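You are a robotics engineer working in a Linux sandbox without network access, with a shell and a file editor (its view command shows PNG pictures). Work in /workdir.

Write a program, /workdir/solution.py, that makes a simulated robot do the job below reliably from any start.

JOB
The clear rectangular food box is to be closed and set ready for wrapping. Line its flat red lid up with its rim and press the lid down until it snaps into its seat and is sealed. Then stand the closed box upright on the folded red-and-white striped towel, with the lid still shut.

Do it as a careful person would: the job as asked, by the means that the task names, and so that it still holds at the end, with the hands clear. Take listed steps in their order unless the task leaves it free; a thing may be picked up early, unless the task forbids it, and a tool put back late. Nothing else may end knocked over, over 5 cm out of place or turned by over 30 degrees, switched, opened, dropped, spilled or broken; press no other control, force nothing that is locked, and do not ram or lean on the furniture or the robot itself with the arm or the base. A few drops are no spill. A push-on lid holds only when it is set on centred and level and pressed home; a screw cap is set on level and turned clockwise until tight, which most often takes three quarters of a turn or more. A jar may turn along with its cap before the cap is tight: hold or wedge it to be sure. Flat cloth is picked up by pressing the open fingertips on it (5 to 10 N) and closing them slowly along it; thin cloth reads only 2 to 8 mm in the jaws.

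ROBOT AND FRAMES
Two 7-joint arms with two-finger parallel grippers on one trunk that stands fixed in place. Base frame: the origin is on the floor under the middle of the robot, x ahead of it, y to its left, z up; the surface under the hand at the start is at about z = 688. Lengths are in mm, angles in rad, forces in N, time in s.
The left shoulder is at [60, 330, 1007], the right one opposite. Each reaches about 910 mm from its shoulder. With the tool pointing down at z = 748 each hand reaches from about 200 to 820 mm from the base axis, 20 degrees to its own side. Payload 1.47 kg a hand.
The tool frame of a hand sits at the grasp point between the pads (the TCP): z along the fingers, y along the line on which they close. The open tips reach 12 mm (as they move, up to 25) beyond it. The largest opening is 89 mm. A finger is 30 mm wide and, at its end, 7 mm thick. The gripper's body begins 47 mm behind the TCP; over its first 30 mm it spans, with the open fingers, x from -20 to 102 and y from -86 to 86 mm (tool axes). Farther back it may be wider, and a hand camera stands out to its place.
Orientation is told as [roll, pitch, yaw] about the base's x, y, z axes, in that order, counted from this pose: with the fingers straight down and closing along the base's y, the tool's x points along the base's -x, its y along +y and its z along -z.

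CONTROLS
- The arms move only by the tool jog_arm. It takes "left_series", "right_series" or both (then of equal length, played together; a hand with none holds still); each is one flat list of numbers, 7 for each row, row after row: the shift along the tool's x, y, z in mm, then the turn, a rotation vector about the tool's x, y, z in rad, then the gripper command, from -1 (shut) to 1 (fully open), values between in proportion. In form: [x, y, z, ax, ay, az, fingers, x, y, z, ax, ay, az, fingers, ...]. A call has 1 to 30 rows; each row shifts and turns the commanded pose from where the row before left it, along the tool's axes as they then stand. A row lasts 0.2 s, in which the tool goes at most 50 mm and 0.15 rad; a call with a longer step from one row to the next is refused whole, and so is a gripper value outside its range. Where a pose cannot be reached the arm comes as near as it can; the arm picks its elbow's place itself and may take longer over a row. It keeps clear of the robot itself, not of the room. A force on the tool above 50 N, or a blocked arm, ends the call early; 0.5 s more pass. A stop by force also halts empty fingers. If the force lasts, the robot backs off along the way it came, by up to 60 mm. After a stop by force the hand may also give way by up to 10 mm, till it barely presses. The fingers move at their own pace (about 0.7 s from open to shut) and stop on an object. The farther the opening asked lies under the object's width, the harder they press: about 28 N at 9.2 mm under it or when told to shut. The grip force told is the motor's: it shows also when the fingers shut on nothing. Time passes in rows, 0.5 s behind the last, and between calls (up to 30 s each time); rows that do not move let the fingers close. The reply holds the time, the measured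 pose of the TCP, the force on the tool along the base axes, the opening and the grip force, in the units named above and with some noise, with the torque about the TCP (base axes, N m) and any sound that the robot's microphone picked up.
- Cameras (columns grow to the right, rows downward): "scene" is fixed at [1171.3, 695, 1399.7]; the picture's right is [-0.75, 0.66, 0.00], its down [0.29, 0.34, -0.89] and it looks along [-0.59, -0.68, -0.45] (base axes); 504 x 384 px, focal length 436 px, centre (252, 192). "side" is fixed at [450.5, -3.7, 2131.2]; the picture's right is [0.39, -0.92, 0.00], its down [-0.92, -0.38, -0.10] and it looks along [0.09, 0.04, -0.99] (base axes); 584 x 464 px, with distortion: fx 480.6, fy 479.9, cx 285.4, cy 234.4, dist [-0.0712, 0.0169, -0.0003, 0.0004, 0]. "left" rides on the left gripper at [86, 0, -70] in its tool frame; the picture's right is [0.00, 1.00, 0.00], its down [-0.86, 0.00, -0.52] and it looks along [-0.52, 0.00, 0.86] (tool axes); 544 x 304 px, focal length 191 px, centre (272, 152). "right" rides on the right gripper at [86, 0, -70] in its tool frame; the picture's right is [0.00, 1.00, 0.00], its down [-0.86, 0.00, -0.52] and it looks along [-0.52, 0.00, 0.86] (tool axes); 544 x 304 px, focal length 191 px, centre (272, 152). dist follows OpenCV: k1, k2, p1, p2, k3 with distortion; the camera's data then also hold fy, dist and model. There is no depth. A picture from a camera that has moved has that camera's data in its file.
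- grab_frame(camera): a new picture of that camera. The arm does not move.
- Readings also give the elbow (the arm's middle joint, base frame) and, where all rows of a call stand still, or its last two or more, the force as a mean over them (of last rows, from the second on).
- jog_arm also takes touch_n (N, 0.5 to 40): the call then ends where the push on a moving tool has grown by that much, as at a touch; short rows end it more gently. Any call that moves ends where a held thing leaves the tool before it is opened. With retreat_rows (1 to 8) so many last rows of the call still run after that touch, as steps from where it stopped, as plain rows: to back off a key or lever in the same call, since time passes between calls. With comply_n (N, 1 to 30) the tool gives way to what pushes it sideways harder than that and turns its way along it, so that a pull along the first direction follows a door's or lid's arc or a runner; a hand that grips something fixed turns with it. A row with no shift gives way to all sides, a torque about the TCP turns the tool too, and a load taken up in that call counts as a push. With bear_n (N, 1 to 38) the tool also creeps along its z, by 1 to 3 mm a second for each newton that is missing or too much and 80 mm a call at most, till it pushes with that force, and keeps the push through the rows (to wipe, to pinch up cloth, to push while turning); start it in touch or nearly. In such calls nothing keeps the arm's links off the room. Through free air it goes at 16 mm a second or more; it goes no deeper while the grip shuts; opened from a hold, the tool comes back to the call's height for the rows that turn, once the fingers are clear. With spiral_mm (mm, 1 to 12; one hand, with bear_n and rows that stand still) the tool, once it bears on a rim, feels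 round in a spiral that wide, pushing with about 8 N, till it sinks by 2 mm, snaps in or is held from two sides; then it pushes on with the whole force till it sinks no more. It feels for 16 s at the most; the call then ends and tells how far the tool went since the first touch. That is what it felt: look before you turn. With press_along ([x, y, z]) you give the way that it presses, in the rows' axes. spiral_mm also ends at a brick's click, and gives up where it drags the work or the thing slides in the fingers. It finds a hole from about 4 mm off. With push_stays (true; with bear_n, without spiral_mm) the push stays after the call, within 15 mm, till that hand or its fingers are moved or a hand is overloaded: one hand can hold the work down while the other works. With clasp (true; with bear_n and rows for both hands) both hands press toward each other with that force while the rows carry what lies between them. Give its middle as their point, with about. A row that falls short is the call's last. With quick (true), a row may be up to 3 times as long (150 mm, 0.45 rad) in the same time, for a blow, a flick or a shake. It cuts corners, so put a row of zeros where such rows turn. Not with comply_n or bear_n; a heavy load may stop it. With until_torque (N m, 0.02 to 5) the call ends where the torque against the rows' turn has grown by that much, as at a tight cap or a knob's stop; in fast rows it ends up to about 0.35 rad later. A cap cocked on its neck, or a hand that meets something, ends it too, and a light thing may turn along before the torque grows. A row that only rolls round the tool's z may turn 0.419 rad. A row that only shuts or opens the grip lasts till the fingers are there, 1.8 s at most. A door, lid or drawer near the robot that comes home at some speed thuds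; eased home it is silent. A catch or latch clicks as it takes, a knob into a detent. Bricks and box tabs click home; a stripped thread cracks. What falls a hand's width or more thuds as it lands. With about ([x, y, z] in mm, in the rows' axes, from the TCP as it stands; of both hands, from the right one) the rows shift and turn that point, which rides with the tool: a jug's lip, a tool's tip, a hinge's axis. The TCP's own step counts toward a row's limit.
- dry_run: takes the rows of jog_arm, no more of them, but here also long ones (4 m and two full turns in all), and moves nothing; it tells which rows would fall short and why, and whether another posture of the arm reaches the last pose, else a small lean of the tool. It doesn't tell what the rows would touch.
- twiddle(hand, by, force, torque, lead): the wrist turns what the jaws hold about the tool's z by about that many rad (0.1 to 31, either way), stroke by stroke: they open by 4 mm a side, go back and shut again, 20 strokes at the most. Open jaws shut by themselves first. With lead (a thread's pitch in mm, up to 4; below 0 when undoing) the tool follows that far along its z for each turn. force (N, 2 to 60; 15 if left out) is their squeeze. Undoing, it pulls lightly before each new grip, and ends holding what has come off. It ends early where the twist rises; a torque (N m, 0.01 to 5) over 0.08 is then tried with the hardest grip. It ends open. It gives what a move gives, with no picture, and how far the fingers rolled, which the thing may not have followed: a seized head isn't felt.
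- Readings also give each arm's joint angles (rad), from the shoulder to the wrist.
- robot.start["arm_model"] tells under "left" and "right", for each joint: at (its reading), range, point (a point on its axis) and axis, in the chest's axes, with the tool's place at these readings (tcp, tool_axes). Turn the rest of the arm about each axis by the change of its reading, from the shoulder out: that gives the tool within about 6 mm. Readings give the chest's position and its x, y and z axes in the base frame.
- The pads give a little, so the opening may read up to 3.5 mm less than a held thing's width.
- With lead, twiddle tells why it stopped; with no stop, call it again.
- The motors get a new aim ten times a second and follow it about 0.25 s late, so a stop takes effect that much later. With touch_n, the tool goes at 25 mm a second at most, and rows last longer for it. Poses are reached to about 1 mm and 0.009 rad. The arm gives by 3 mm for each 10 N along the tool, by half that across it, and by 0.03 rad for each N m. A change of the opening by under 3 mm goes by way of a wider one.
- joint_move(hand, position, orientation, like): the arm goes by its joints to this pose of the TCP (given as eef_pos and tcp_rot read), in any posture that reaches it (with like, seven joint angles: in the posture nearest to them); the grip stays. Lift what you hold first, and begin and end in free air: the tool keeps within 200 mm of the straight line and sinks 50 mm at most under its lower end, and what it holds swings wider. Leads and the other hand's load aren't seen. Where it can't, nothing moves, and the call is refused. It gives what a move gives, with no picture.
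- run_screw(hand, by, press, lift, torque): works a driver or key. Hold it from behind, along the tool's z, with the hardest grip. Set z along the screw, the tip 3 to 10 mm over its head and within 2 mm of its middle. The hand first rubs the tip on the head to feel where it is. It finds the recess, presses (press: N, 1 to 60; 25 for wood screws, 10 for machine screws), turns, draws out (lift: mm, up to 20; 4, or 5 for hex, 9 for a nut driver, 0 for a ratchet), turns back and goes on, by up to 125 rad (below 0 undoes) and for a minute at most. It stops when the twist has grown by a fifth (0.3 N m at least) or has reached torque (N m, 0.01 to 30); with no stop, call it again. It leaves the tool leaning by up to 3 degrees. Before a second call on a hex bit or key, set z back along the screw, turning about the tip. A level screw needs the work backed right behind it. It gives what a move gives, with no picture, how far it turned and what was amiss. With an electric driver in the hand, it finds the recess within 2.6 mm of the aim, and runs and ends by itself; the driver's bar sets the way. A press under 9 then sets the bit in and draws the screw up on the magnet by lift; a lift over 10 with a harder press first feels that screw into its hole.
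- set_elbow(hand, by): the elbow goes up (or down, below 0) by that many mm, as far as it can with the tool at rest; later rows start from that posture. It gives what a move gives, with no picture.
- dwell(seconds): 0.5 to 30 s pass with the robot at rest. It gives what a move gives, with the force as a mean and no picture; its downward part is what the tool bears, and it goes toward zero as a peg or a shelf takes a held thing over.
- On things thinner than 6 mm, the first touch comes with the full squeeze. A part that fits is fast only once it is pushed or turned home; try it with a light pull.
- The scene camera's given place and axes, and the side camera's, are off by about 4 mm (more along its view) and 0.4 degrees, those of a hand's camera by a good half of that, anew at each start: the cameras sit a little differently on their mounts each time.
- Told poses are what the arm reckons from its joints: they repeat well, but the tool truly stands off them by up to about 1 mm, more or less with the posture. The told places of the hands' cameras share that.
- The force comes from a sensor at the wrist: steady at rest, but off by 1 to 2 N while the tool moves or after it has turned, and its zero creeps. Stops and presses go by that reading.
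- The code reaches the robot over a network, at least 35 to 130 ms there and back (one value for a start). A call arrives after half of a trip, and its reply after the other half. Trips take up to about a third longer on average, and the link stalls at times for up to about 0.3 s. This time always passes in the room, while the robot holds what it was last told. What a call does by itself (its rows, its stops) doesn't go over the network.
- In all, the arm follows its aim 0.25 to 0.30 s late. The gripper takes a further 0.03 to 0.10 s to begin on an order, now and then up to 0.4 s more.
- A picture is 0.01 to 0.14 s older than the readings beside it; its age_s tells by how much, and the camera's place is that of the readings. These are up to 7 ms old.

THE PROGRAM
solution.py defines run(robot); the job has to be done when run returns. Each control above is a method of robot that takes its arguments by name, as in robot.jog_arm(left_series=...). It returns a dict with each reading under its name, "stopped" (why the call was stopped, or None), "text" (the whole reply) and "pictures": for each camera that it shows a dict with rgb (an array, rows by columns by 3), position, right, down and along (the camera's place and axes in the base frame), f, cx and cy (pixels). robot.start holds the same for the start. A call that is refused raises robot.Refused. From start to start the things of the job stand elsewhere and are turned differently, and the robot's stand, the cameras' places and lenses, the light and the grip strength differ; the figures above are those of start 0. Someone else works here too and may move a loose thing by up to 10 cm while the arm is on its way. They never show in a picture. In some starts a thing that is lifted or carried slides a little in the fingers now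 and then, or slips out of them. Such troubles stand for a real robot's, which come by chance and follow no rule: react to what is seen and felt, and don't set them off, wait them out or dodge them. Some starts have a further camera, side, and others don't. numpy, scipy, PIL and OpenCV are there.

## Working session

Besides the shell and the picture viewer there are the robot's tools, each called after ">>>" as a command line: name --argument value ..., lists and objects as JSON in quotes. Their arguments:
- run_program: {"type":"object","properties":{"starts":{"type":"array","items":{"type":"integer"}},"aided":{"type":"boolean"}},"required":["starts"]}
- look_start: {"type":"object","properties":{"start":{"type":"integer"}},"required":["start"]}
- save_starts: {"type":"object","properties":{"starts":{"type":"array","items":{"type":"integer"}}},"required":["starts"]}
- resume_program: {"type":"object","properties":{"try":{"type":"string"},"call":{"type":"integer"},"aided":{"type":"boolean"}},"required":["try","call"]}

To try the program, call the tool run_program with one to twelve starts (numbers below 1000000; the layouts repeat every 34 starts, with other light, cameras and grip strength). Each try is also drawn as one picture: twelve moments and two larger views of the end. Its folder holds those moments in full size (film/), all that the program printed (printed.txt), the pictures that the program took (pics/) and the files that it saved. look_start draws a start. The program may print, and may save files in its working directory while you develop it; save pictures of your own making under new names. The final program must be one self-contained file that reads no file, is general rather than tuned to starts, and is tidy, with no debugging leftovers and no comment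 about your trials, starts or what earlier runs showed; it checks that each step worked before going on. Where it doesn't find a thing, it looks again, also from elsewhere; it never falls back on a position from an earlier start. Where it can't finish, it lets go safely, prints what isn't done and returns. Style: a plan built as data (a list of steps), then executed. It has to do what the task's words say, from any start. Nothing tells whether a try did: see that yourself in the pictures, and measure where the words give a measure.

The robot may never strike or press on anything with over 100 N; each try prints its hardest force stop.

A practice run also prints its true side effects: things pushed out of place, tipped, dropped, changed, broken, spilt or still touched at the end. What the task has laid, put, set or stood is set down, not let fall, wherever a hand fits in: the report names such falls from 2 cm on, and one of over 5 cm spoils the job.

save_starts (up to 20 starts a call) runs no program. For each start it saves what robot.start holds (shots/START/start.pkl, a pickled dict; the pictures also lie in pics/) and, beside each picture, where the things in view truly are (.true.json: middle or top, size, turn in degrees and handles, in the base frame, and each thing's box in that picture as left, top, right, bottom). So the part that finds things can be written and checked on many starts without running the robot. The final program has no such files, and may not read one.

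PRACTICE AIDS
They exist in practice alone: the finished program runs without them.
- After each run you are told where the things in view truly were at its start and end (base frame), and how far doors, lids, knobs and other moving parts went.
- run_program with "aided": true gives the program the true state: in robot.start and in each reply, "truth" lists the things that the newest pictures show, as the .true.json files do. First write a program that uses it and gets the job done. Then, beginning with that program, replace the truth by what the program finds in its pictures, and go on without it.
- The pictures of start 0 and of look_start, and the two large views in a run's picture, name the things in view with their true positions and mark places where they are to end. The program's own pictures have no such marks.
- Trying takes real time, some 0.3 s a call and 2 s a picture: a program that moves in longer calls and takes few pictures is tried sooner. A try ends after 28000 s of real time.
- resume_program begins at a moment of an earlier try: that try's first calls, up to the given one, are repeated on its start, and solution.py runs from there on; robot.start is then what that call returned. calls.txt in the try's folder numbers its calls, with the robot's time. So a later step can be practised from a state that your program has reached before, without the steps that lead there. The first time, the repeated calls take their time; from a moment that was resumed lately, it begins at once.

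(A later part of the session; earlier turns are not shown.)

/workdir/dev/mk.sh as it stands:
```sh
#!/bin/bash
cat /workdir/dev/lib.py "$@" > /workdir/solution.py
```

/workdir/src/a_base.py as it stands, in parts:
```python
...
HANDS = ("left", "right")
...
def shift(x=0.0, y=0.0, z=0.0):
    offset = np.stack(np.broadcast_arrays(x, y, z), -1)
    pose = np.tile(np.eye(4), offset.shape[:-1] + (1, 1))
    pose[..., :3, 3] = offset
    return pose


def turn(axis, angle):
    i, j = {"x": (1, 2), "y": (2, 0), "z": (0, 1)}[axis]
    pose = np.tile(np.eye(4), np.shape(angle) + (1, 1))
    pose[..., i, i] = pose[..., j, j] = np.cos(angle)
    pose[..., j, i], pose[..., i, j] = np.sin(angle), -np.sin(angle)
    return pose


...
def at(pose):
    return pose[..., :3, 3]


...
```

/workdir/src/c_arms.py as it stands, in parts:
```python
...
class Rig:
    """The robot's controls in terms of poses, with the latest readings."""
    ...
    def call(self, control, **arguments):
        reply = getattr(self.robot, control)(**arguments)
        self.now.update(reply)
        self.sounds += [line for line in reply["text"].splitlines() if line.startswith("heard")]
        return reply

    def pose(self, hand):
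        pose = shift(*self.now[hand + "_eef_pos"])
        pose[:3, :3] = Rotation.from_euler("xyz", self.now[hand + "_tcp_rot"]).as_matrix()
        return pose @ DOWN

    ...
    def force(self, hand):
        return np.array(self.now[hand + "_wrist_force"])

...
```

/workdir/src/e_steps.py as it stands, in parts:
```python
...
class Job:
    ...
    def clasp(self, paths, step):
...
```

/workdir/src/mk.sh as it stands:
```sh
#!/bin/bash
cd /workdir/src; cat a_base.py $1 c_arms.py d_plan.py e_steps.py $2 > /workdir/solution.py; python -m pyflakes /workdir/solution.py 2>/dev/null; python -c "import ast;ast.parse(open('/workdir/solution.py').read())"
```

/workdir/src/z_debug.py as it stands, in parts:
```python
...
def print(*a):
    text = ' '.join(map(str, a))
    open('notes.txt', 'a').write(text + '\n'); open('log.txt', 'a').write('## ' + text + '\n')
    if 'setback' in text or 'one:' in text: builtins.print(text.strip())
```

>>> run_program --starts '[1,2,4,5,6,8,10,11,12,13]' --aided true

```text
start 1: the program ran to its end; ended at 136 s after 157 calls; force stops 0; side effects: none; picture: runs/024_start1/film.png
truly, at the start (base frame, mm): food box middle [739.0, -186.0, 940.0], turned -30.0 degrees; folded tea towel middle [755.0, 133.0, 918.0], turned 100.0 degrees; lid middle [516.0, -21.0, 928.0], turned -135.0 degrees
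truly, at the end (base frame, mm): food box middle [755.0, 133.0, 957.0], turned -79.0 degrees; folded tea towel middle [755.0, 133.0, 918.0], turned 100.0 degrees
truly, parts that move: wide unit top drawer slides from 0 (shut) to 420 (open) mm: 0 at the start, 0 to 0 on the way, 0 at the end
Done: the closed box stands on the towel.

start 2: the program ran to its end; ended at 134 s after 156 calls; force stops 0; side effects: none; picture: runs/024_start2/film.png
truly, at the start (base frame, mm): food box middle [726.0, -274.0, 940.0], turned 162.0 degrees; folded tea towel middle [827.0, 197.0, 918.0], turned -136.0 degrees; lid middle [516.0, -21.0, 928.0], turned -135.0 degrees
truly, at the end (base frame, mm): food box middle [827.0, 197.0, 957.0], turned 116.0 degrees; folded tea towel middle [827.0, 197.0, 918.0], turned -136.0 degrees
truly, parts that move: wide unit top drawer slides from 0 (shut) to 420 (open) mm: 0 at the start, 0 to 0 on the way, 0 at the end; dial turns from 0 (shut) to 355 (open) degrees: 0 at the start, 0 to 0 on the way, 0 at the end
Done: the closed box stands on the towel.

start 4: the program ran to its end; ended at 217 s after 247 calls; force stops 0; side effects: none; picture: runs/024_start4/film.png
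truly, at the start (base frame, mm): food box middle [548.0, 251.0, 940.0], turned 28.0 degrees; folded tea towel middle [365.0, 595.0, 918.0], turned 153.0 degrees; tumbler middle [585.0, 515.0, 956.0], turned -90.0 degrees; mug middle [588.0, 625.0, 965.0], turned -150.0 degrees; lid middle [330.0, 300.0, 928.0], turned -90.0 degrees; measuring jug middle [625.0, 785.0, 982.0], turned -130.0 degrees; cereal bowl middle [740.0, 610.0, 944.0], turned -90.0 degrees
truly, at the end (base frame, mm): food box middle [364.0, 594.0, 957.0], turned 120.0 degrees; folded tea towel middle [365.0, 595.0, 918.0], turned 154.0 degrees; spray boost button middle [702.0, -446.0, 1164.0], slid to -0.0 (shut 0.0, open 2.0); spray head middle [720.0, -447.0, 1159.0], slid to -0.0 (shut 0.0, open 70.0); lid middle [364.0, 594.0, 986.0], turned -60.0 degrees; tumbler middle [585.0, 515.0, 956.0], turned -90.0 degrees
truly, parts that move: spray head slides from 0 (shut) to 70 (open) mm: -0 at the start, -0 to -0 on the way, -0 at the end; wide unit top drawer slides from 0 (shut) to 420 (open) mm: 0 at the start, 0 to 0 on the way, 0 at the end; spray boost button slides from 0 (shut) to 2 (open) mm: -0 at the start, -0 to -0 on the way, -0 at the end
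setback: the lid caught on the rim
Done: the closed box stands on the towel.

start 5: the program ran to its end; ended at 225 s after 237 calls; force stops 0; side effects: none; picture: runs/024_start5/film.png
truly, at the start (base frame, mm): food box middle [770.0, -245.0, 940.0], turned 14.0 degrees; folded tea towel middle [713.0, 89.0, 918.0], turned 52.0 degrees; spray boost button middle [252.0, -812.0, 1164.0], slid to -0.0 (shut 0.0, open 2.0); spray head middle [264.0, -825.0, 1159.0], slid to -0.0 (shut 0.0, open 70.0); tap spout middle [357.0, -920.0, 1256.0], turned to -0.0 degrees (shut 0.0, open 75.0); lid middle [516.0, -21.0, 928.0], turned -135.0 degrees; soap pump middle [693.0, -762.0, 1092.0], slid to -0.0 (shut 0.0, open 13.0); tap lever middle [361.0, -1034.0, 1049.0], turned to 0.0 degrees (shut 0.0, open 32.0); steel pot middle [278.0, -659.0, 764.0], turned -135.0 degrees; mug middle [410.0, -645.0, 772.0], turned -94.0 degrees; tap temperature knob middle [366.0, -1029.0, 991.0], turned to -0.0 degrees (shut -45.0, open 45.0)
truly, at the end (base frame, mm): food box middle [714.0, 89.0, 957.0], turned -69.0 degrees; folded tea towel middle [713.0, 89.0, 918.0], turned 52.0 degrees
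truly, parts that move: spray boost button slides from 0 (shut) to 2 (open) mm: -0 at the start, -0 to -0 on the way, -0 at the end; spray head slides from 0 (shut) to 70 (open) mm: -0 at the start, -0 to -0 on the way, -0 at the end; tap spout turns from 0 (shut) to 75 (open) degrees: -0 at the start, -0 to -0 on the way, -0 at the end; soap pump slides from 0 (shut) to 13 (open) mm: -0 at the start, -0 to -0 on the way, -0 at the end; tap lever turns from 0 (shut) to 32 (open) degrees: 0 at the start, 0 to 0 on the way, 0 at the end; tap temperature knob turns from -45 (shut) to 45 (open) degrees: -0 at the start, -0 to -0 on the way, -0 at the end; wide unit top drawer slides from 0 (shut) to 420 (open) mm: 0 at the start, 0 to 0 on the way, 0 at the end
setback: the lid caught on the rim
setback: the lid is 237 mm from where it was
Done: the closed box stands on the towel.

start 6: the program ran to its end; ended at 130 s after 155 calls; force stops 0; side effects: none; picture: runs/024_start6/film.png
truly, at the start (base frame, mm): food box middle [812.0, -278.0, 940.0], turned 50.0 degrees; folded tea towel middle [763.0, 180.0, 918.0], turned -58.0 degrees; lid middle [516.0, -21.0, 928.0], turned -135.0 degrees
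truly, at the end (base frame, mm): food box middle [763.0, 179.0, 957.0], turned 100.0 degrees; folded tea towel middle [763.0, 180.0, 918.0], turned -58.0 degrees
truly, parts that move: wide unit top drawer slides from 0 (shut) to 420 (open) mm: 0 at the start, 0 to 0 on the way, 0 at the end
Done: the closed box stands on the towel.

start 8: the program ran to its end; ended at 124 s after 156 calls; force stops 0; side effects: none; picture: runs/024_start8/film.png
truly, at the start (base frame, mm): food box middle [711.0, -297.0, 940.0], turned -113.0 degrees; folded tea towel middle [757.0, 125.0, 918.0], turned 105.0 degrees; lid middle [552.0, -56.0, 928.0], turned -135.0 degrees
truly, at the end (base frame, mm): food box middle [757.0, 125.0, 957.0], turned -79.0 degrees; folded tea towel middle [757.0, 125.0, 918.0], turned 105.0 degrees
truly, parts that move: wide unit top drawer slides from 0 (shut) to 420 (open) mm: 0 at the start, 0 to 0 on the way, 0 at the end
Done: the closed box stands on the towel.

start 10: the program ran to its end; ended at 122 s after 157 calls; force stops 0; side effects: none; picture: runs/024_start10/film.png
truly, at the start (base frame, mm): food box middle [709.0, -256.0, 940.0], turned -17.0 degrees; folded tea towel middle [777.0, 213.0, 918.0], turned -47.0 degrees; lid middle [481.0, -56.0, 928.0], turned -135.0 degrees
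truly, at the end (base frame, mm): food box middle [777.0, 213.0, 957.0], turned -76.0 degrees; folded tea towel middle [777.0, 213.0, 918.0], turned -47.0 degrees
truly, parts that move: wide unit top drawer slides from 0 (shut) to 420 (open) mm: 0 at the start, 0 to 0 on the way, 0 at the end; dial turns from 0 (shut) to 355 (open) degrees: 0 at the start, 0 to 0 on the way, 0 at the end
Done: the closed box stands on the towel.

start 11: the program ran to its end; ended at 177 s after 185 calls; force stops 5, the hardest at 74 N; side effects: none; picture: runs/024_start11/film.png
truly, at the start (base frame, mm): food box middle [607.0, 325.0, 940.0], turned 145.0 degrees; folded tea towel middle [378.0, 633.0, 918.0], turned 109.0 degrees; tumbler middle [585.0, 515.0, 956.0], turned -90.0 degrees; lid middle [330.0, 300.0, 928.0], turned -90.0 degrees; mug middle [588.0, 625.0, 965.0], turned -150.0 degrees; measuring jug middle [625.0, 785.0, 982.0], turned -130.0 degrees; cereal bowl middle [740.0, 610.0, 944.0], turned -90.0 degrees
truly, at the end (base frame, mm): food box middle [444.0, 350.0, 940.0], turned 80.0 degrees; folded tea towel middle [378.0, 633.0, 918.0], turned 109.0 degrees; lid middle [444.0, 350.0, 969.0], turned -100.0 degrees; spray head middle [720.0, -447.0, 1159.0], slid to -0.0 (shut 0.0, open 70.0); tumbler middle [592.0, 514.0, 956.0], turned -91.0 degrees
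truly, parts that move: spray head slides from 0 (shut) to 70 (open) mm: -0 at the start, -0 to -0 on the way, -0 at the end; wide unit top drawer slides from 0 (shut) to 420 (open) mm: 0 at the start, 0 to 0 on the way, 0 at the end; kettle switch turns from 0 (shut) to 14 (open) degrees: 0 at the start, 0 to 0 on the way, 0 at the end
setback: the box is 62 mm from where it was
setback: the left hand did not get to its place
setback: the left hand did not get to its place
setback: the left hand did not get to its place
setback: the left hand did not get to its place
setback: the left hand did not get to its place
Not done: pick up the closed box; stand the box on the towel; clear the hands and check the result

start 12: the program ran to its end; ended at 199 s after 169 calls; force stops 0; side effects: none; picture: runs/024_start12/film.png
truly, at the start (base frame, mm): food box middle [773.0, -230.0, 940.0], turned -40.0 degrees; folded tea towel middle [905.0, 208.0, 918.0], turned 55.0 degrees; spray boost button middle [287.0, -847.0, 1164.0], slid to -0.0 (shut 0.0, open 2.0); spray head middle [299.0, -861.0, 1159.0], slid to -0.0 (shut 0.0, open 70.0); lid middle [552.0, -57.0, 928.0], turned -135.0 degrees; tap spout middle [392.0, -955.0, 1256.0], turned to -0.0 degrees (shut 0.0, open 75.0)
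truly, at the end (base frame, mm): food box middle [646.0, -161.0, 940.0], turned -78.0 degrees; folded tea towel middle [905.0, 208.0, 918.0], turned 55.0 degrees; lid middle [646.0, -161.0, 971.0], turned -77.0 degrees
truly, parts that move: spray boost button slides from 0 (shut) to 2 (open) mm: -0 at the start, -0 to -0 on the way, -0 at the end; spray head slides from 0 (shut) to 70 (open) mm: -0 at the start, -0 to -0 on the way, -0 at the end; tap spout turns from 0 (shut) to 75 (open) degrees: -0 at the start, -0 to -0 on the way, -0 at the end; wide unit top drawer slides from 0 (shut) to 420 (open) mm: 0 at the start, 0 to 0 on the way, 0 at the end
setback: the lid did not snap shut
setback: the lid did not snap shut
setback: the lid did not snap shut
setback: the lid did not snap shut
setback: the lid did not snap shut
setback: the lid did not snap shut
Not done: press the lid home; pick up the closed box; stand the box on the towel; clear the hands and check the result

start 13: the program crashed; ended at 128 s after 116 calls; force stops 0; side effects: none; picture: runs/024_start13/film.png
truly, at the start (base frame, mm): food box middle [624.0, -224.0, 940.0], turned 0.0 degrees; folded tea towel middle [663.0, 104.0, 918.0], turned 114.0 degrees; spray head middle [229.0, -861.0, 1159.0], slid to -0.0 (shut 0.0, open 70.0); tap spout middle [321.0, -955.0, 1256.0], turned to -0.0 degrees (shut 0.0, open 75.0); lid middle [481.0, -56.0, 928.0], turned -135.0 degrees; soap pump middle [657.0, -798.0, 1092.0], slid to -0.0 (shut 0.0, open 13.0); mug middle [375.0, -681.0, 772.0], turned -94.0 degrees; steel pot middle [242.0, -695.0, 764.0], turned -135.0 degrees; tall cut glass middle [495.0, -652.0, 785.0], turned -123.0 degrees; mug middle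 [389.0, -532.0, 772.0], turned -16.0 degrees; hand soap bottle middle [661.0, -797.0, 992.0], turned -123.0 degrees; mug middle [457.0, -735.0, 772.0], turned -37.0 degrees; tap lever middle [325.0, -1069.0, 1049.0], turned to 0.0 degrees (shut 0.0, open 32.0); wooden cup middle [320.0, -588.0, 751.0], turned -115.0 degrees
truly, at the end (base frame, mm): food box middle [520.0, -231.0, 940.0], turned 89.0 degrees; folded tea towel middle [663.0, 104.0, 918.0], turned 114.0 degrees; lid middle [464.0, -151.0, 948.0], turned -133.0 degrees; tumbler middle [813.0, -85.0, 956.0], turned -135.0 degrees; mug middle [894.0, -9.0, 965.0], turned 165.0 degrees
truly, parts that move: spray head slides from 0 (shut) to 70 (open) mm: -0 at the start, -0 to -0 on the way, -0 at the end; tap spout turns from 0 (shut) to 75 (open) degrees: -0 at the start, -0 to -0 on the way, -0 at the end; soap pump slides from 0 (shut) to 13 (open) mm: -0 at the start, -0 to -0 on the way, -0 at the end; tap lever turns from 0 (shut) to 32 (open) degrees: 0 at the start, 0 to 0 on the way, 0 at the end; wide unit top drawer slides from 0 (shut) to 420 (open) mm: 0 at the start, 0 to 0 on the way, 0 at the end
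setback: the box is 87 mm from where it was
setback: the lid caught on the rim
Traceback (most recent call last):
  File "solution.py", line 955, in run
    step.action(job)
    ~~~~~~~~~~~^^^^^
  File "solution.py", line 797, in seat_lid
    raise Setback("the lid caught on the rim")
<run_path>.Setback: the lid caught on the rim

During handling of the above exception, another exception occurred:

Traceback (most recent call last):
  File "solution.py", line 960, in run
    job.let_go()
    ~~~~~~~~~~^^
  File "solution.py", line 668, in let_go
    self.put_lid_back()
    ~~~~~~~~~~~~~~~~~^^
  File "solution.py", line 777, in put_lid_back
    self.carry_lid([between(here, home, share)])
    ~~~~~~~~~~~~~~^^^^^^^^^^^^^^^^^^^^^^^^^^^^^^
  File "solution.py", line 758, in carry_lid
    self.clasp({hand: [pose @ self.grips[hand] for pose in poses] for hand in HANDS}, step)
    ~~~~~~~~~~^^^^^^^^^^^^^^^^^^^^^^^^^^^^^^^^^^^^^^^^^^^^^^^^^^^^^^^^^^^^^^^^^^^^^^^^^^^^^
  File "solution.py", line 753, in clasp
    raise Setback("the lid is not between the hands")
<run_path>.Setback: the lid is not between the hands
```

```bash
cd /workdir; for s in 4 5 13 1; do echo "=== $s"; grep -v "grab" runs/024_start$s/log.txt | sed -n '/## .*line the lid/,/setback\|press the lid/p' | sed 's/ q \[.*//; s/ w 0.0 g 2.//' | cut -c1-170 | sed -n '14,36p'; done
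```

```text
=== 4
      truth [('food b', [443.0, 274.0, 940.0], 90.0, 0), ('lid', [444.0, 265.0, 1003.0], -89.0, 5)]
58 t=52.0 jog_arm seat_lid>carry_lid>clasp>clasp {'left_series': 3, 'right_series': 3, 'clasp': True, 'bear_n': 10}
      left  p [444.3, 365.0, 1024.4] r [7.8, -7.8, 179.2] F [-0.2, 9.7, 0.7] T [0.11, -0.01, 0.02]
      right p [443.8, 163.5, 1004.7] r [-17.6, 0.2, 179.8] F [0.3, -9.4, -1.2] T [-0.15, 0.03, 0.01]
      truth [('food b', [443.0, 274.0, 940.0], 90.0, 0), ('lid', [443.0, 265.0, 1002.0], -89.0, 6)]
59 t=56.6 jog_arm seat_lid>carry_lid>clasp>clasp {'left_series': 20, 'right_series': 20, 'clasp': True, 'bear_n': 10}
      left  p [443.9, 386.7, 999.0] r [13.2, -7.7, 178.3] F [0.2, 9.8, -0.3] T [0.11, 0.03, 0.01]
      right p [444.7, 184.2, 997.8] r [-12.4, -0.1, 179.8] F [-0.2, -9.3, -0.1] T [-0.2, -0.02, -0.01]
      truth [('food b', [442.0, 284.0, 940.0], 91.0, 0), ('lid', [444.0, 285.0, 986.0], -89.0, 0)]
60 t=63.2 jog_arm seat_lid>carry_lid>clasp>clasp {'left_series': 30, 'right_series': 30, 'clasp': True, 'bear_n': 10}
      left  p [431.2, 389.5, 989.6] r [12.9, -7.8, 178.7] F [-0.2, 9.8, 1.1] T [0.13, 0.04, 0.0]
      right p [432.7, 187.1, 991.5] r [-13.1, 0.3, 179.9] F [1.0, -10.1, 5.1] T [-0.05, -0.02, -0.03]
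      truth [('food b', [430.0, 287.0, 940.0], 89.0, 0), ('lid', [431.0, 288.0, 978.0], -89.0, 2)]
61 t=64.2 jog_arm seat_lid>carry_lid>clasp>clasp {'left_series': 2, 'right_series': 2, 'clasp': True, 'bear_n': 10}
      left  p [431.4, 389.7, 988.9] r [13.0, -8.0, 178.6] F [0.0, 10.3, 1.2] T [0.11, 0.02, 0.01]
      right p [432.7, 187.1, 991.5] r [-13.2, 0.3, 179.9] F [0.9, -10.4, 5.3] T [-0.03, 0.05, 0.0]
      truth [('food b', [430.0, 287.0, 940.0], 89.0, 0), ('lid', [431.0, 288.0, 978.0], -89.0, 2)]
##           setback: the lid caught on the rim
##  140.7 s  line the lid up with the rim
141 t=142.1 jog_arm seat_lid>carry_lid>clasp>clasp {'left_series': 4, 'right_series': 4, 'clasp': True, 'bear_n': 10}
      left  p [352.5, 394.4, 1015.1] r [12.4, -7.8, 178.0] F [0.5, 10.2, -0.2] T [0.11, 0.06, 0.0]
      right p [349.6, 191.7, 1013.8] r [-12.5, -0.1, 179.3] F [-0.5, -10.0, 0.0] T [-0.18, -0.05, -0.01]
      truth [('food b', [442.0, 286.0, 940.0], 90.0, 0), ('lid', [350.0, 293.0, 1002.0], -90.0, 0)]
=== 5
      truth [('food b', [637.0, -126.0, 940.0], -71.0, 0), ('lid', [640.0, -135.0, 1003.0], -71.0, 5)]
58 t=56.1 jog_arm seat_lid>carry_lid>clasp>clasp {'left_series': 3, 'right_series': 3, 'clasp': True, 'bear_n': 10}
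      left  p [605.7, -40.5, 1023.5] r [7.2, 0.2, -160.4] F [-3.8, 9.4, 0.8] T [0.15, 0.01, -0.02]
      right p [672.8, -230.8, 1004.6] r [-17.9, -0.2, -161.4] F [3.4, -9.6, -1.3] T [-0.12, -0.07, -0.02]
      truth [('food b', [637.0, -126.0, 940.0], -71.0, 0), ('lid', [639.0, -134.0, 1001.0], -71.0, 6)]
59 t=61.0 jog_arm seat_lid>carry_lid>clasp>clasp {'left_series': 21, 'right_series': 21, 'clasp': True, 'bear_n': 10}
      left  p [598.1, -21.3, 997.4] r [12.5, -0.2, -160.2] F [-3.6, 9.4, 0.1] T [0.18, 0.04, -0.03]
      right p [665.8, -212.1, 999.2] r [-13.3, -0.1, -161.8] F [3.7, -9.8, 0.0] T [-0.12, -0.02, 0.0]
      truth [('food b', [634.0, -117.0, 940.0], -71.0, 0), ('lid', [633.0, -116.0, 986.0], -71.0, 1)]
60 t=67.8 jog_arm seat_lid>carry_lid>clasp>clasp {'left_series': 30, 'right_series': 30, 'clasp': True, 'bear_n': 10}
      left  p [585.1, -22.1, 987.4] r [12.7, -0.7, -160.8] F [-3.1, 9.1, 0.0] T [0.1, 0.12, -0.03]
      right p [653.9, -212.7, 989.6] r [-13.1, 0.2, -161.4] F [4.3, -9.5, 4.6] T [-0.07, 0.02, -0.02]
      truth [('food b', [620.0, -117.0, 942.0], -71.0, 1), ('lid', [620.0, -117.0, 976.0], -70.0, 4)]
61 t=68.9 jog_arm seat_lid>carry_lid>clasp>clasp {'left_series': 2, 'right_series': 2, 'clasp': True, 'bear_n': 10}
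      left  p [585.2, -22.0, 987.7] r [12.7, -0.3, -160.7] F [-3.6, 9.5, 0.0] T [0.11, 0.07, -0.03]
      right p [653.9, -212.7, 989.5] r [-13.1, 0.2, -161.4] F [4.3, -9.5, 4.3] T [-0.1, 0.01, -0.01]
      truth [('food b', [620.0, -117.0, 942.0], -71.0, 1), ('lid', [620.0, -117.0, 976.0], -70.0, 4)]
##           setback: the lid caught on the rim
##  145.5 s  line the lid up with the rim
133 t=147.6 jog_arm seat_lid>carry_lid>clasp>clasp {'left_series': 7, 'right_series': 7, 'clasp': True, 'bear_n': 10}
      left  p [566.0, 8.7, 1013.4] r [12.4, -0.4, 167.2] F [2.4, 10.4, 0.0] T [0.15, -0.04, -0.01]
      right p [521.3, -188.5, 1015.4] r [-12.6, 0.3, 166.1] F [-2.4, -10.9, 0.0] T [-0.09, 0.05, 0.03]
      truth [('food b', [633.0, -130.0, 940.0], -70.0, 0), ('lid', [543.0, -90.0, 1002.0], -102.0, 1)]
=== 13
      left  p [511.1, -58.3, 1015.1] r [12.3, -0.4, 157.7] F [3.1, 8.8, -0.1] T [0.09, -0.04, -0.03] w 0.0 g 15
      right p [435.3, -245.9, 1015.4] r [-13.1, -7.8, 158.8] F [-3.2, -8.6, -0.4] T [-0.11, 0.05, -0.02] w 0.0 g 15
      truth [('food b', [533.0, -245.0, 940.0], 90.0, 0), ('lid', [473.0, -152.0, 1002.0], -113.0, 0)]
102 t=102.1 jog_arm seat_lid>carry_lid>clasp>clasp {'left_series': 9, 'right_series': 9, 'clasp': True, 'bear_n': 10}
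      left  p [460.1, -145.3, 1015.6] r [12.5, -0.6, 179.9] F [-0.3, 7.2, -0.3] T [0.06, -0.02, -0.02] w 0.0 g 16
      right p [460.7, -348.0, 1014.4] r [-12.7, -7.4, -178.4] F [0.3, -6.8, -0.7] T [-0.11, 0.05, -0.01] w 0.0 g 15
      truth [('food b', [533.0, -245.0, 940.0], 90.0, 0), ('lid', [460.0, -247.0, 1002.0], -91.0, 0)]
##           17 box [('box', [533.0, -245.0, 940.0], 90.0, 0)] w [0.0, 0.0] []
107 t=105.0 jog_arm seat_lid>carry_lid>clasp>clasp {'left_series': 8, 'right_series': 8, 'clasp': True, 'bear_n': 10}
      left  p [534.8, -154.3, 1025.2] r [7.2, -0.5, -179.5] F [-0.3, 9.7, 0.7] T [0.13, 0.01, -0.03] w 0.0 g 16
      right p [536.3, -356.3, 1005.5] r [-18.1, -7.7, -177.9] F [0.1, -10.0, -1.5] T [-0.07, -0.02, -0.03] w 0.0 g 15
      truth [('food b', [533.0, -245.0, 940.0], 90.0, 0), ('lid', [535.0, -254.0, 1003.0], -91.0, 6)]
108 t=106.2 jog_arm seat_lid>carry_lid>clasp>clasp {'left_series': 3, 'right_series': 3, 'clasp': True, 'bear_n': 10}
      left  p [533.4, -154.5, 1022.7] r [6.9, 0.0, -179.7] F [-0.3, 10.1, 0.6] T [0.18, 0.03, -0.03] w 0.0 g 15
      right p [534.8, -356.3, 1005.3] r [-18.1, -7.7, -177.9] F [0.3, -10.3, -1.3] T [-0.14, -0.03, -0.03] w 0.0 g 14
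      truth [('food b', [533.0, -245.0, 940.0], 90.0, 0), ('lid', [534.0, -254.0, 1001.0], -90.0, 5)]
109 t=111.1 jog_arm seat_lid>carry_lid>clasp>clasp {'left_series': 21, 'right_series': 21, 'clasp': True, 'bear_n': 10}
      left  p [532.9, -132.7, 997.9] r [12.1, -0.7, -179.3] F [0.0, 10.8, -0.1] T [0.14, 0.05, -0.05] w 0.0 g 15
      right p [536.1, -335.2, 997.1] r [-12.8, -7.6, -178.3] F [0.2, -10.7, -0.6] T [-0.14, 0.0, 0.0] w 0.0 g 15
      truth [('food b', [533.0, -235.0, 940.0], 90.0, 0), ('lid', [534.0, -234.0, 985.0], -90.0, 0)]
110 t=118.0 jog_arm seat_lid>carry_lid>clasp>clasp {'left_series': 30, 'right_series': 30, 'clasp': True, 'bear_n': 10}
      left  p [519.4, -129.5, 987.8] r [12.3, -0.5, -179.9] F [-0.7, 10.0, 0.1] T [0.16, 0.05, -0.02] w 0.0 g 15
      right p [522.4, -332.3, 989.8] r [-13.2, -7.6, -178.7] F [1.0, -10.4, 4.0] T [-0.05, 0.06, 0.01] w 0.0 g 15
=== 1
      truth [('food b', [646.0, -114.0, 940.0], -80.0, 0), ('lid', [649.0, -123.0, 1004.0], -80.0, 5)]
59 t=57.6 jog_arm seat_lid>carry_lid>clasp>clasp {'left_series': 3, 'right_series': 3, 'clasp': True, 'bear_n': 10}
      left  p [629.3, -24.4, 1023.0] r [7.6, 0.4, -169.6] F [-1.9, 9.7, 0.8] T [0.1, 0.02, -0.02]
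      right p [667.0, -223.0, 1004.8] r [-17.8, 0.0, -170.0] F [2.2, -9.7, -1.1] T [-0.1, 0.01, 0.0]
      truth [('food b', [646.0, -114.0, 940.0], -80.0, 0), ('lid', [648.0, -123.0, 1002.0], -79.0, 5)]
60 t=62.6 jog_arm seat_lid>carry_lid>clasp>clasp {'left_series': 22, 'right_series': 22, 'clasp': True, 'bear_n': 10}
      left  p [625.9, -3.3, 999.4] r [12.3, 0.6, -169.4] F [-1.6, 10.3, 0.0] T [0.13, 0.05, -0.03]
      right p [662.8, -202.6, 997.3] r [-12.7, -0.1, -170.7] F [2.0, -10.4, -0.1] T [-0.12, 0.0, 0.02]
      truth [('food b', [644.0, -104.0, 940.0], -79.0, 0), ('lid', [644.0, -103.0, 986.0], -79.0, 0)]
61 t=69.3 jog_arm seat_lid>carry_lid>clasp>clasp {'left_series': 30, 'right_series': 30, 'clasp': True, 'bear_n': 10}
      left  p [612.3, -2.2, 986.1] r [12.9, 0.2, -169.9] F [-1.8, 9.8, -0.1] T [0.11, 0.06, -0.02]
      right p [649.8, -201.7, 987.2] r [-12.8, 0.1, -170.4] F [1.9, -9.5, -0.3] T [-0.14, -0.05, -0.01]
      truth [('food b', [631.0, -102.0, 940.0], -79.0, 0), ('lid', [631.0, -102.0, 974.0], -79.0, 1)]
62 t=70.4 jog_arm seat_lid>carry_lid>clasp>clasp {'left_series': 2, 'right_series': 2, 'clasp': True, 'bear_n': 10}
      left  p [612.0, -2.4, 986.5] r [12.9, 0.3, -169.8] F [-1.7, 9.9, -0.1] T [0.12, 0.05, -0.02]
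      right p [650.1, -201.9, 987.0] r [-12.8, 0.0, -170.4] F [2.0, -9.8, -0.1] T [-0.11, 0.0, 0.02]
      truth [('food b', [631.0, -102.0, 940.0], -79.0, 0), ('lid', [631.0, -102.0, 974.0], -79.0, 0)]
63 t=72.4 jog_arm seat_lid>carry_lid>clasp>clasp {'left_series': 6, 'right_series': 6, 'clasp': True, 'bear_n': 10}
      left  p [612.9, -2.7, 985.6] r [12.7, 0.6, -169.5] F [-2.0, 9.8, 0.4] T [0.14, -0.01, -0.03]
      right p [649.9, -202.5, 983.6] r [-12.9, 0.1, -170.2] F [2.1, -9.3, 0.0] T [-0.14, 0.05, 0.0]
      truth [('food b', [631.0, -102.0, 940.0], -79.0, 0), ('lid', [631.0, -103.0, 972.0], -79.0, 1)]
64 t=73.9 jog_arm seat_lid>spread_hands>move {'left_series': 4, 'right_series': 4}
      left  p [608.6, 4.9, 986.7] r [13.3, 0.6, -169.8] F [-0.1, 0.0, 0.2] T [0.01, -0.01, 0.0]
```

View /workdir/runs/024_start11/film.png

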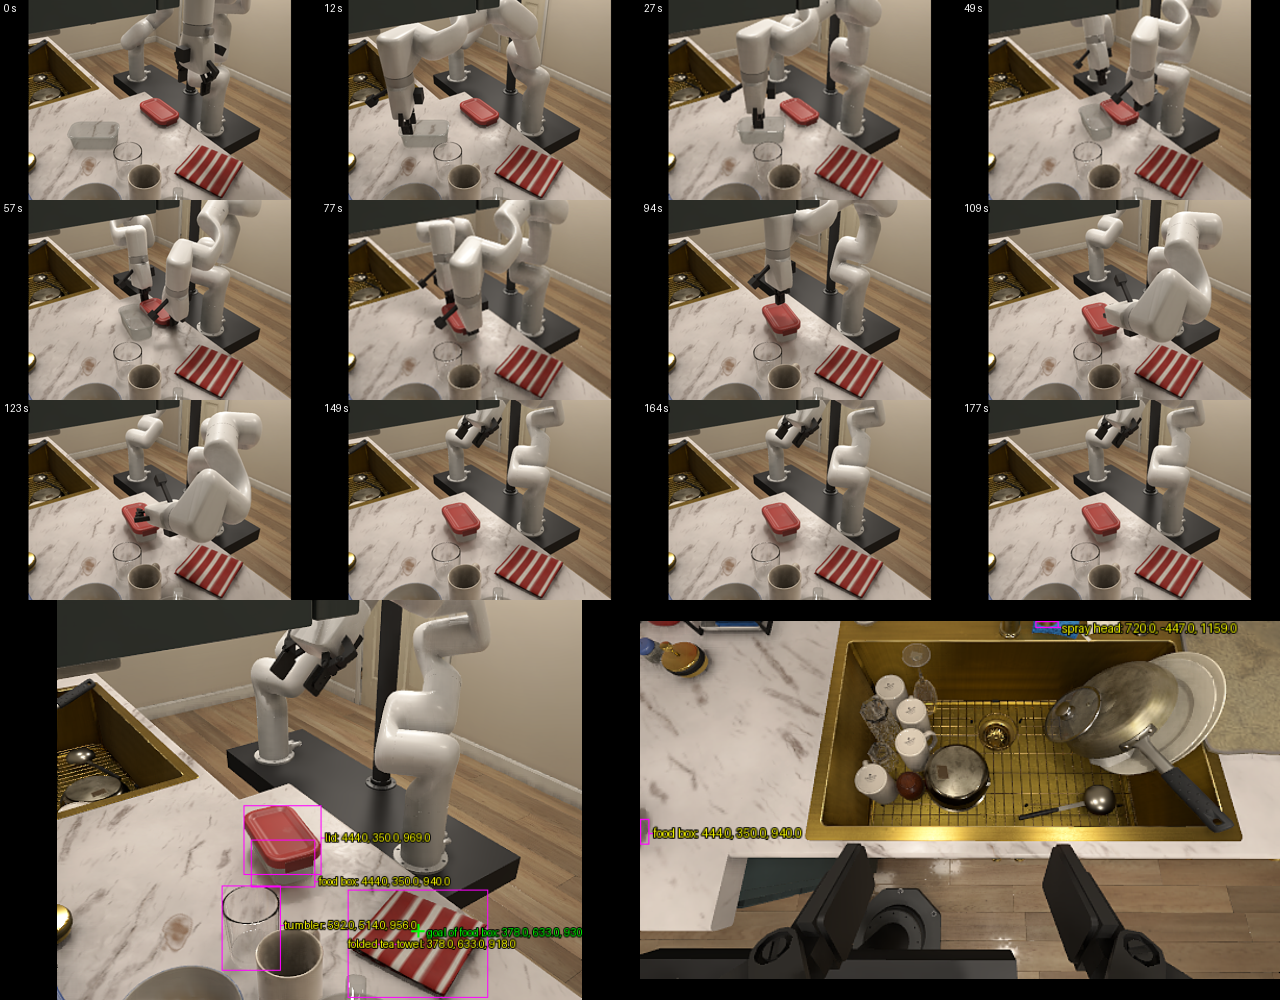

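```bash
cd /workdir && grep -v "grab" runs/024_start11/log.txt | sed -n '/## .*pick up the closed/,+34p' | cut -c1-230 | head -40; echo ====12; grep -v "grab" runs/024_start12/log.txt | sed -n '/## .*line the lid/,/setback/p' | sed 's/ q \[.*//; s/ w 0.0 g 2.//' | cut -c1-190 | sed -n '19,80p'
```

```text
##  102.4 s  pick up the closed box
99 t=103.4 jog_arm take_box>park>rise>move {'left_series': 1}
      left  p [443.0, 350.0, 1059.5] r [0.3, -0.1, -177.2] F [-0.2, 0.0, -0.2] T [0.0, -0.04, 0.0] w 0.0 g 20 q [-0.2, -0.32, 0.12, 2.1, 0.04, 1.36, -0.04]
      truth [('food b', [444.0, 350.0, 940.0], 80.0, 0), ('lid', [444.0, 350.0, 969.0], -100.0, 0)]
100 t=105.3 jog_arm take_box>park>travel>move {'left_series': 6}
      left  p [389.6, 329.8, 1236.8] r [0.1, 44.9, -179.8] F [-1.0, 0.0, -0.3] T [-0.02, -0.15, 0.05] w 0.0 g 20 q [-0.12, -1.0, 0.06, 2.35, 0.12, 1.0, -0.09]
      truth [('food b', [444.0, 350.0, 940.0], 80.0, 0), ('lid', [444.0, 350.0, 969.0], -100.0, 0)]
##           17 towel [('towel', [378.0, 633.0, 918.0], 109.0, 0)] w [0.0, 0.0] ['heard: snap']
105 t=108.9 joint_move take_box>swing {'hand': 'left'}
      left  p [466.0, 474.5, 1072.9] r [0.4, 67.0, 80.4] F [-0.5, -1.5, -0.4] T [0.06, -0.04, 0.08] w 0.0 g 20 q [-0.77, 0.46, 0.04, 1.41, 0.75, 2.18, -2.34]
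      truth [('food b', [444.0, 350.0, 940.0], 80.0, 0), ('lid', [444.0, 350.0, 969.0], -100.0, 0)]
##           18 lid [('lid', [444.0, 350.0, 969.0], -100.0, 0)] w [0.0, 0.0] ['heard: snap']
109 t=110.7 jog_arm take_box>move {'left_series': 5}
      left  p [468.7, 475.2, 981.3] r [-13.9, 62.9, 67.4] F [-9.3, -4.2, 39.1] T [1.36, -3.36, 0.31] w 88.9 g 0 q [-0.76, 0.48, 0.04, 1.6, 0.68, 1.94, -2.59]
      truth [('food b', [444.0, 350.0, 940.0], 80.0, 0), ('lid', [444.0, 350.0, 969.0], -100.0, 0)]
110 t=111.6 jog_arm take_box>move {'left_series': 1}
      left  p [469.6, 476.0, 980.7] r [-14.5, 61.9, 66.8] F [-1.9, -2.1, 3.3] T [0.17, -0.37, 0.14] w 88.9 g 1 q [-0.76, 0.47, 0.04, 1.61, 0.67, 1.93, -2.59]
      truth [('food b', [444.0, 350.0, 940.0], 80.0, 0), ('lid', [444.0, 350.0, 969.0], -100.0, 0)]
      | stops so far: 1, the hardest at 57 N
      | stopped in row 1 (left hand): the force on the tool passed its limit at 57 N (the readings are from after the stop); the commanded pose is now the measured one
##           setback: the left hand did not get to its place
111 t=112.7 jog_arm let_go>rise>move {'left_series': 2}
      left  p [472.0, 477.0, 1060.5] r [-12.0, 62.9, 69.0] F [-0.7, -1.8, -1.0] T [0.0, -0.04, 0.11] w 88.9 g 0 q [-0.78, 0.43, 0.06, 1.46, 0.72, 2.09, -2.44]
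      truth [('food b', [444.0, 350.0, 940.0], 80.0, 0), ('lid', [444.0, 350.0, 969.0], -100.0, 0)]
      | stops so far: 1, the hardest at 57 N
112 t=113.5 jog_arm let_go>rise>move {'left_series': 1}
      left  p [468.6, 476.6, 1059.4] r [-14.9, 62.2, 66.5] F [-0.6, -1.6, -0.7] T [0.03, -0.04, 0.11] w 88.9 g 0 q [-0.78, 0.41, 0.05, 1.49, 0.72, 2.08, -2.48]
      truth [('food b', [444.0, 350.0, 940.0], 80.0, 0), ('lid', [444.0, 350.0, 969.0], -100.0, 0)]
      | stops so far: 1, the hardest at 57 N
113 t=117.9 jog_arm let_go>park>travel>move {'left_series': 19}
      left  p [389.6, 329.6, 1237.3] r [-0.4, 45.1, 179.7] F [-1.2, 0.1, 0.0] T [-0.04, -0.17, 0.03] w 88.9 g 0 q [-0.72, -1.09, 0.29, 2.32, 0.64, 1.19, -0.52]
      truth [('food b', [444.0, 350.0, 940.0], 80.0, 0), ('lid', [444.0, 350.0, 969.0], -100.0, 0)]
      | stops so far: 1, the hardest at 57 N
##  117.9 s  find the lid, the box and the towel
114 t=119.8 jog_arm survey>travel>move {'left_series': 6, 'right_series': 6}
##  119.8 s  pick up the closed box
##           20 towel [('towel', [378.0, 633.0, 918.0], 109.0, 0)] w [88.9, 88.9] ['heard: snap']
123 t=123.3 joint_move take_box>swing {'hand': 'left'}
      left  p [466.7, 474.3, 1073.0] r [0.1, 67.1, 80.1] F [-0.5, -2.0, -0.9] T [0.02, -0.02, 0.07] w 88.9 g 0 q [-0.76, 0.46, 0.02, 1.41, 0.76, 2.19, -2.34]
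      truth [('food b', [444.0, 350.0, 940.0], 80.0, 0), ('lid', [444.0, 350.0, 969.0], -100.0, 0)]
====12
59 t=60.7 jog_arm seat_lid>carry_lid>clasp>clasp {'left_series': 21, 'right_series': 21, 'clasp': True, 'bear_n': 10}
      left  p [641.7, -62.6, 997.0] r [12.9, 11.8, -166.9] F [-2.3, 10.1, -0.4] T [0.11, 0.01, -0.01]
      right p [681.7, -262.7, 998.5] r [-13.0, 0.1, -170.3] F [1.9, -9.9, 0.0] T [-0.14, -0.07, -0.01]
      truth [('food b', [662.0, -163.0, 940.0], -79.0, 0), ('lid', [662.0, -162.0, 985.0], -79.0, 1)]
60 t=67.3 jog_arm seat_lid>carry_lid>clasp>clasp {'left_series': 30, 'right_series': 30, 'clasp': True, 'bear_n': 10}
      left  p [628.8, -62.8, 986.8] r [12.7, 11.5, -167.0] F [-2.3, 10.2, -0.6] T [0.03, 0.02, -0.02]
      right p [668.0, -263.1, 987.3] r [-13.0, -0.4, -170.4] F [2.1, -9.7, 0.0] T [-0.1, -0.06, -0.01]
      truth [('food b', [649.0, -162.0, 940.0], -80.0, 0), ('lid', [649.0, -162.0, 974.0], -80.0, 1)]
61 t=68.3 jog_arm seat_lid>carry_lid>clasp>clasp {'left_series': 2, 'right_series': 2, 'clasp': True, 'bear_n': 10}
      left  p [628.1, -62.8, 987.0] r [12.7, 11.5, -166.9] F [-2.2, 10.0, -0.1] T [0.12, -0.01, -0.02]
      right p [667.6, -262.9, 986.8] r [-13.0, -0.4, -170.5] F [1.9, -10.1, 0.1] T [-0.1, -0.05, -0.02]
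      truth [('food b', [649.0, -162.0, 940.0], -79.0, 0), ('lid', [649.0, -162.0, 974.0], -79.0, 1)]
62 t=70.0 jog_arm seat_lid>carry_lid>clasp>clasp {'left_series': 5, 'right_series': 5, 'clasp': True, 'bear_n': 10}
      left  p [628.7, -62.6, 983.4] r [13.1, 11.8, -167.0] F [-2.4, 9.8, -0.6] T [0.07, -0.04, -0.03]
      right p [669.0, -262.3, 984.8] r [-12.8, 0.1, -170.2] F [1.8, -9.6, 0.1] T [-0.11, -0.06, -0.02]
      truth [('food b', [649.0, -162.0, 940.0], -79.0, 0), ('lid', [649.0, -162.0, 971.0], -79.0, 0)]
63 t=71.4 jog_arm seat_lid>spread_hands>move {'left_series': 4, 'right_series': 4}
      left  p [624.7, -55.5, 985.4] r [13.5, 11.8, -167.3] F [-0.1, 0.3, -0.1] T [-0.03, -0.02, -0.01]
      right p [670.0, -267.3, 984.1] r [-13.4, 0.0, -169.6] F [-0.3, -0.2, 0.2] T [0.02, -0.05, -0.01] w 0.0 g 19
      truth [('food b', [648.0, -161.0, 940.0], -78.0, 0), ('lid', [648.0, -161.0, 971.0], -78.0, 0)]
64 t=72.6 jog_arm seat_lid>spread_hands>move {'left_series': 3, 'right_series': 3}
      left  p [625.5, -48.9, 983.9] r [13.1, 11.5, -166.8] F [-0.1, 0.1, 0.3] T [-0.01, -0.02, 0.01]
      right p [672.1, -276.3, 985.1] r [-12.7, 0.0, -170.1] F [-0.2, -0.1, -0.1] T [0.01, -0.04, -0.01]
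      truth [('food b', [648.0, -161.0, 940.0], -78.0, 0), ('lid', [648.0, -161.0, 971.0], -78.0, 0)]
65 t=73.8 jog_arm seat_lid>spread_hands>move {'left_series': 3, 'right_series': 3}
      left  p [624.6, -41.0, 1027.6] r [13.1, 12.2, -166.9] F [0.0, 0.3, -0.4] T [-0.05, -0.02, -0.01]
      right p [672.9, -283.9, 1029.1] r [-12.7, 0.0, -170.1] F [-0.1, -0.1, 0.0] T [0.01, -0.02, -0.01]
      truth [('food b', [648.0, -161.0, 940.0], -78.0, 0), ('lid', [648.0, -161.0, 971.0], -78.0, 0)]
##           11 lid [('lid', [648.0, -161.0, 971.0], -78.0, 0)] w [0.0, 0.0] []
##   73.8 s  press the lid home
70 t=75.1 jog_arm press_lid>park>rise>move {'left_series': 1}
      left  p [623.8, -41.3, 1060.9] r [13.1, 12.1, -167.4] F [-0.6, 0.5, 0.1] T [-0.06, -0.09, -0.01]
      truth [('food b', [648.0, -161.0, 940.0], -78.0, 0), ('lid', [648.0, -161.0, 971.0], -78.0, 0)]
71 t=78.9 jog_arm press_lid>park>travel>move {'left_series': 12}
      left  p [389.8, 328.4, 1236.9] r [0.0, 44.9, -179.7] F [-0.6, 0.4, 0.2] T [-0.07, -0.03, -0.05]
      truth [('food b', [648.0, -161.0, 940.0], -78.0, 0), ('lid', [648.0, -161.0, 971.0], -78.0, 0)]
72 t=80.8 jog_arm press_lid>travel>move {'right_series': 6}
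      right p [648.9, -161.3, 1049.0] r [-0.1, 0.3, -164.2] F [0.0, -0.4, -0.2] T [0.05, -0.01, -0.01]
      truth [('food b', [648.0, -161.0, 940.0], -78.0, 0), ('lid', [648.0, -161.0, 971.0], -78.0, 0)]
##           12 lid [('lid', [648.0, -161.0, 971.0], -78.0, 0)] w [0.0, 0.0] []
76 t=82.0 jog_arm press_lid>move {'right_series': 2}
      right p [647.8, -161.3, 1011.5] r [-0.1, 0.0, -164.2] F [-0.2, -0.2, -0.2] T [0.03, -0.03, -0.02]
      truth [('food b', [648.0, -161.0, 940.0], -78.0, 0), ('lid', [648.0, -161.0, 971.0], -78.0, 0)]
77 t=84.8 jog_arm press_lid>feel {'right_series': 14, 'touch_n': 2}
      right p [648.0, -160.9, 999.1] r [-0.1, 0.0, -163.7] F [0.1, 0.1, 0.6] T [-0.01, 0.01, 0.0]
      truth [('food b', [648.0, -161.0, 940.0], -78.0, 0), ('lid', [648.0, -161.0, 971.0], -78.0, 0)]
      | heard: snap
      | stopped in row 11 (right hand): the force on the tool changed by as much as was asked; the commanded pose now lies on the row's line, as far along as the tool got
78 t=87.0 jog_arm press_lid {'right_series': 8, 'bear_n': 20}
      right p [648.3, -160.7, 998.6] r [0.1, 0.6, -163.7] F [-3.0, -0.7, 19.6] T [-0.07, 0.19, 0.01]
      truth [('food b', [649.0, -161.0, 940.0], -78.0, 0), ('lid', [649.0, -161.0, 970.0], -78.0, 0)]
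79 t=89.3 jog_arm press_lid {'right_series': 8, 'bear_n': 32}
      right p [648.8, -160.6, 998.5] r [0.1, 0.8, -163.7] F [-6.9, -1.7, 31.0] T [-0.12, 0.42, -0.01]
      truth [('food b', [649.0, -161.0, 940.0], -78.0, 0), ('lid', [649.0, -161.0, 970.0], -78.0, 0)]
80 t=90.5 jog_arm press_lid>move {'right_series': 3}
      right p [647.6, -161.5, 1023.6] r [0.1, -1.0, -164.3] F [0.0, 0.0, -0.2] T [-0.01, 0.01, 0.0]
      truth [('food b', [648.0, -161.0, 940.0], -78.0, 0), ('lid', [648.0, -161.0, 971.0], -78.0, 0)]
81 t=91.5 jog_arm press_lid>move {'right_series': 2}
      right p [648.3, -160.9, 1050.2] r [-0.1, 0.2, -163.7] F [0.1, -0.1, -0.7] T [0.02, 0.02, 0.0]
      truth [('food b', [648.0, -161.0, 940.0], -78.0, 0), ('lid', [648.0, -161.0, 971.0], -78.0, 0)]
##           setback: the lid did not snap shut
```

```bash
cd /workdir/src && cat > /workdir/dev/x1.py <<'EOF'


def run(robot):
    rig = Rig(robot); rig.opening = dict.fromkeys(HANDS, 0)
    for c in HANDS: rig.call('grab_frame', camera=c)
    P = {h: rig.pose(h) for h in HANDS}
    d = at(P['left']) - at(P['right']); F = turn('z', math.atan2(d[1], d[0]))
    def go(x, y, z):
        v = F[:3, :3] @ [x, y, z]
        rig.clasp({h: [shift(*v) @ P[h]] for h in HANDS}, sum(at(rig.pose(h)) for h in HANDS) / 2, 1)
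        builtins.print((x, y, z), [rig.force(h)[2] for h in HANDS], [np.round(F[:3, :3].T @ (at(rig.pose(h)) - at(P[h])), 1).tolist() for h in HANDS], [(t['centre'], t['yaw'], t['tilt']) for t in rig.now['truth'] if t['name'] in ('lid', 'food box')])
    for p in [(0, 0, -1), (-1, 0, -1), (-2, 0, -1), (-3, 0, -1), (-2, 2, -1), (-2, -2, -1), (2, 0, -1), (0, 0, -1)]: go(*p)
    for c in HANDS: rig.call('grab_frame', camera=c)
EOF
./mk.sh b_aided.py "z_debug.py ../dev/x1.py"
```

```text
(no output)
```

>>> resume_program --try "024_start4" --call 61 --aided true

```text
start 4: the program ran to its end; ended at 78 s after 12 calls; force stops 0; side effects: food box/cap is still touched; picture: runs/025_start4/film.png
truly, at the start (base frame, mm): food box middle [548.0, 251.0, 940.0], turned 28.0 degrees; folded tea towel middle [365.0, 595.0, 918.0], turned 153.0 degrees; tumbler middle [585.0, 515.0, 956.0], turned -90.0 degrees; mug middle [588.0, 625.0, 965.0], turned -150.0 degrees; lid middle [330.0, 300.0, 928.0], turned -90.0 degrees; measuring jug middle [625.0, 785.0, 982.0], turned -130.0 degrees; cereal bowl middle [740.0, 610.0, 944.0], turned -90.0 degrees
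truly, at the end (base frame, mm): food box middle [431.0, 289.0, 940.0], turned 91.0 degrees; folded tea towel middle [365.0, 595.0, 918.0], turned 153.0 degrees; lid middle [431.0, 289.0, 977.0], turned -89.0 degrees; tumbler middle [585.0, 515.0, 956.0], turned -90.0 degrees; wide unit top drawer middle [496.0, 392.0, 729.0], slid to 0.0 (shut 0.0, open 420.0); mug middle [588.0, 625.0, 965.0], turned -150.0 degrees; cereal bowl middle [740.0, 610.0, 944.0], turned -90.0 degrees; sink stopper middle [835.0, 300.0, 938.0], turned -90.0 degrees; dish brush middle [850.0, 480.0, 930.0], turned -84.0 degrees; measuring jug middle [625.0, 785.0, 982.0], turned -130.0 degrees
truly, parts that move: wide unit top drawer slides from 0 (shut) to 420 (open) mm: 0 at the start, 0 to 0 on the way, 0 at the end
(0, 0, -1) [np.float64(1.4), np.float64(6.5)] [[0.2, 0.3, -0.6], [0.1, 0.1, 0.0]] [([430.0, 288.0, 940.0], 89.0, 0), ([431.0, 288.0, 978.0], -89.0, 2)]
(-1, 0, -1) [np.float64(1.1), np.float64(6.7)] [[-0.5, -0.4, -1.5], [-0.5, 1.2, -0.6]] [([430.0, 287.0, 940.0], 89.0, 0), ([431.0, 288.0, 977.0], -90.0, 3)]
(-2, 0, -1) [np.float64(0.4), np.float64(-0.4)] [[-3.3, 0.4, -1.3], [-3.2, -0.3, -7.5]] [([431.0, 285.0, 940.0], 91.0, 0), ([431.0, 285.0, 974.0], -89.0, 2)]
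(-3, 0, -1) [np.float64(-0.4), np.float64(0.1)] [[-2.8, -0.3, -1.6], [-2.9, -0.1, -0.9]] [([431.0, 285.0, 940.0], 91.0, 0), ([431.0, 285.0, 977.0], -89.0, 3)]
(-2, 2, -1) [np.float64(-0.4), np.float64(0.1)] [[-2.1, 1.6, -1.4], [-2.3, 3.1, -1.2]] [([429.0, 286.0, 940.0], 90.0, 0), ([429.0, 286.0, 977.0], -89.0, 2)]
(-2, -2, -1) [np.float64(-0.4), np.float64(-0.2)] [[-2.1, -2.0, -0.1], [-2.0, -1.9, -0.7]] [([432.0, 286.0, 940.0], 90.0, 0), ([433.0, 286.0, 978.0], -89.0, 2)]
(2, 0, -1) [np.float64(-0.3), np.float64(0.0)] [[1.9, 0.5, -1.9], [2.0, -1.5, 0.5]] [([431.0, 289.0, 940.0], 91.0, 0), ([432.0, 290.0, 978.0], -88.0, 3)]
(0, 0, -1) [np.float64(-0.2), np.float64(0.0)] [[0.4, 0.3, -0.5], [0.5, 0.9, -1.9]] [([431.0, 289.0, 940.0], 91.0, 0), ([431.0, 289.0, 977.0], -89.0, 2)]
```

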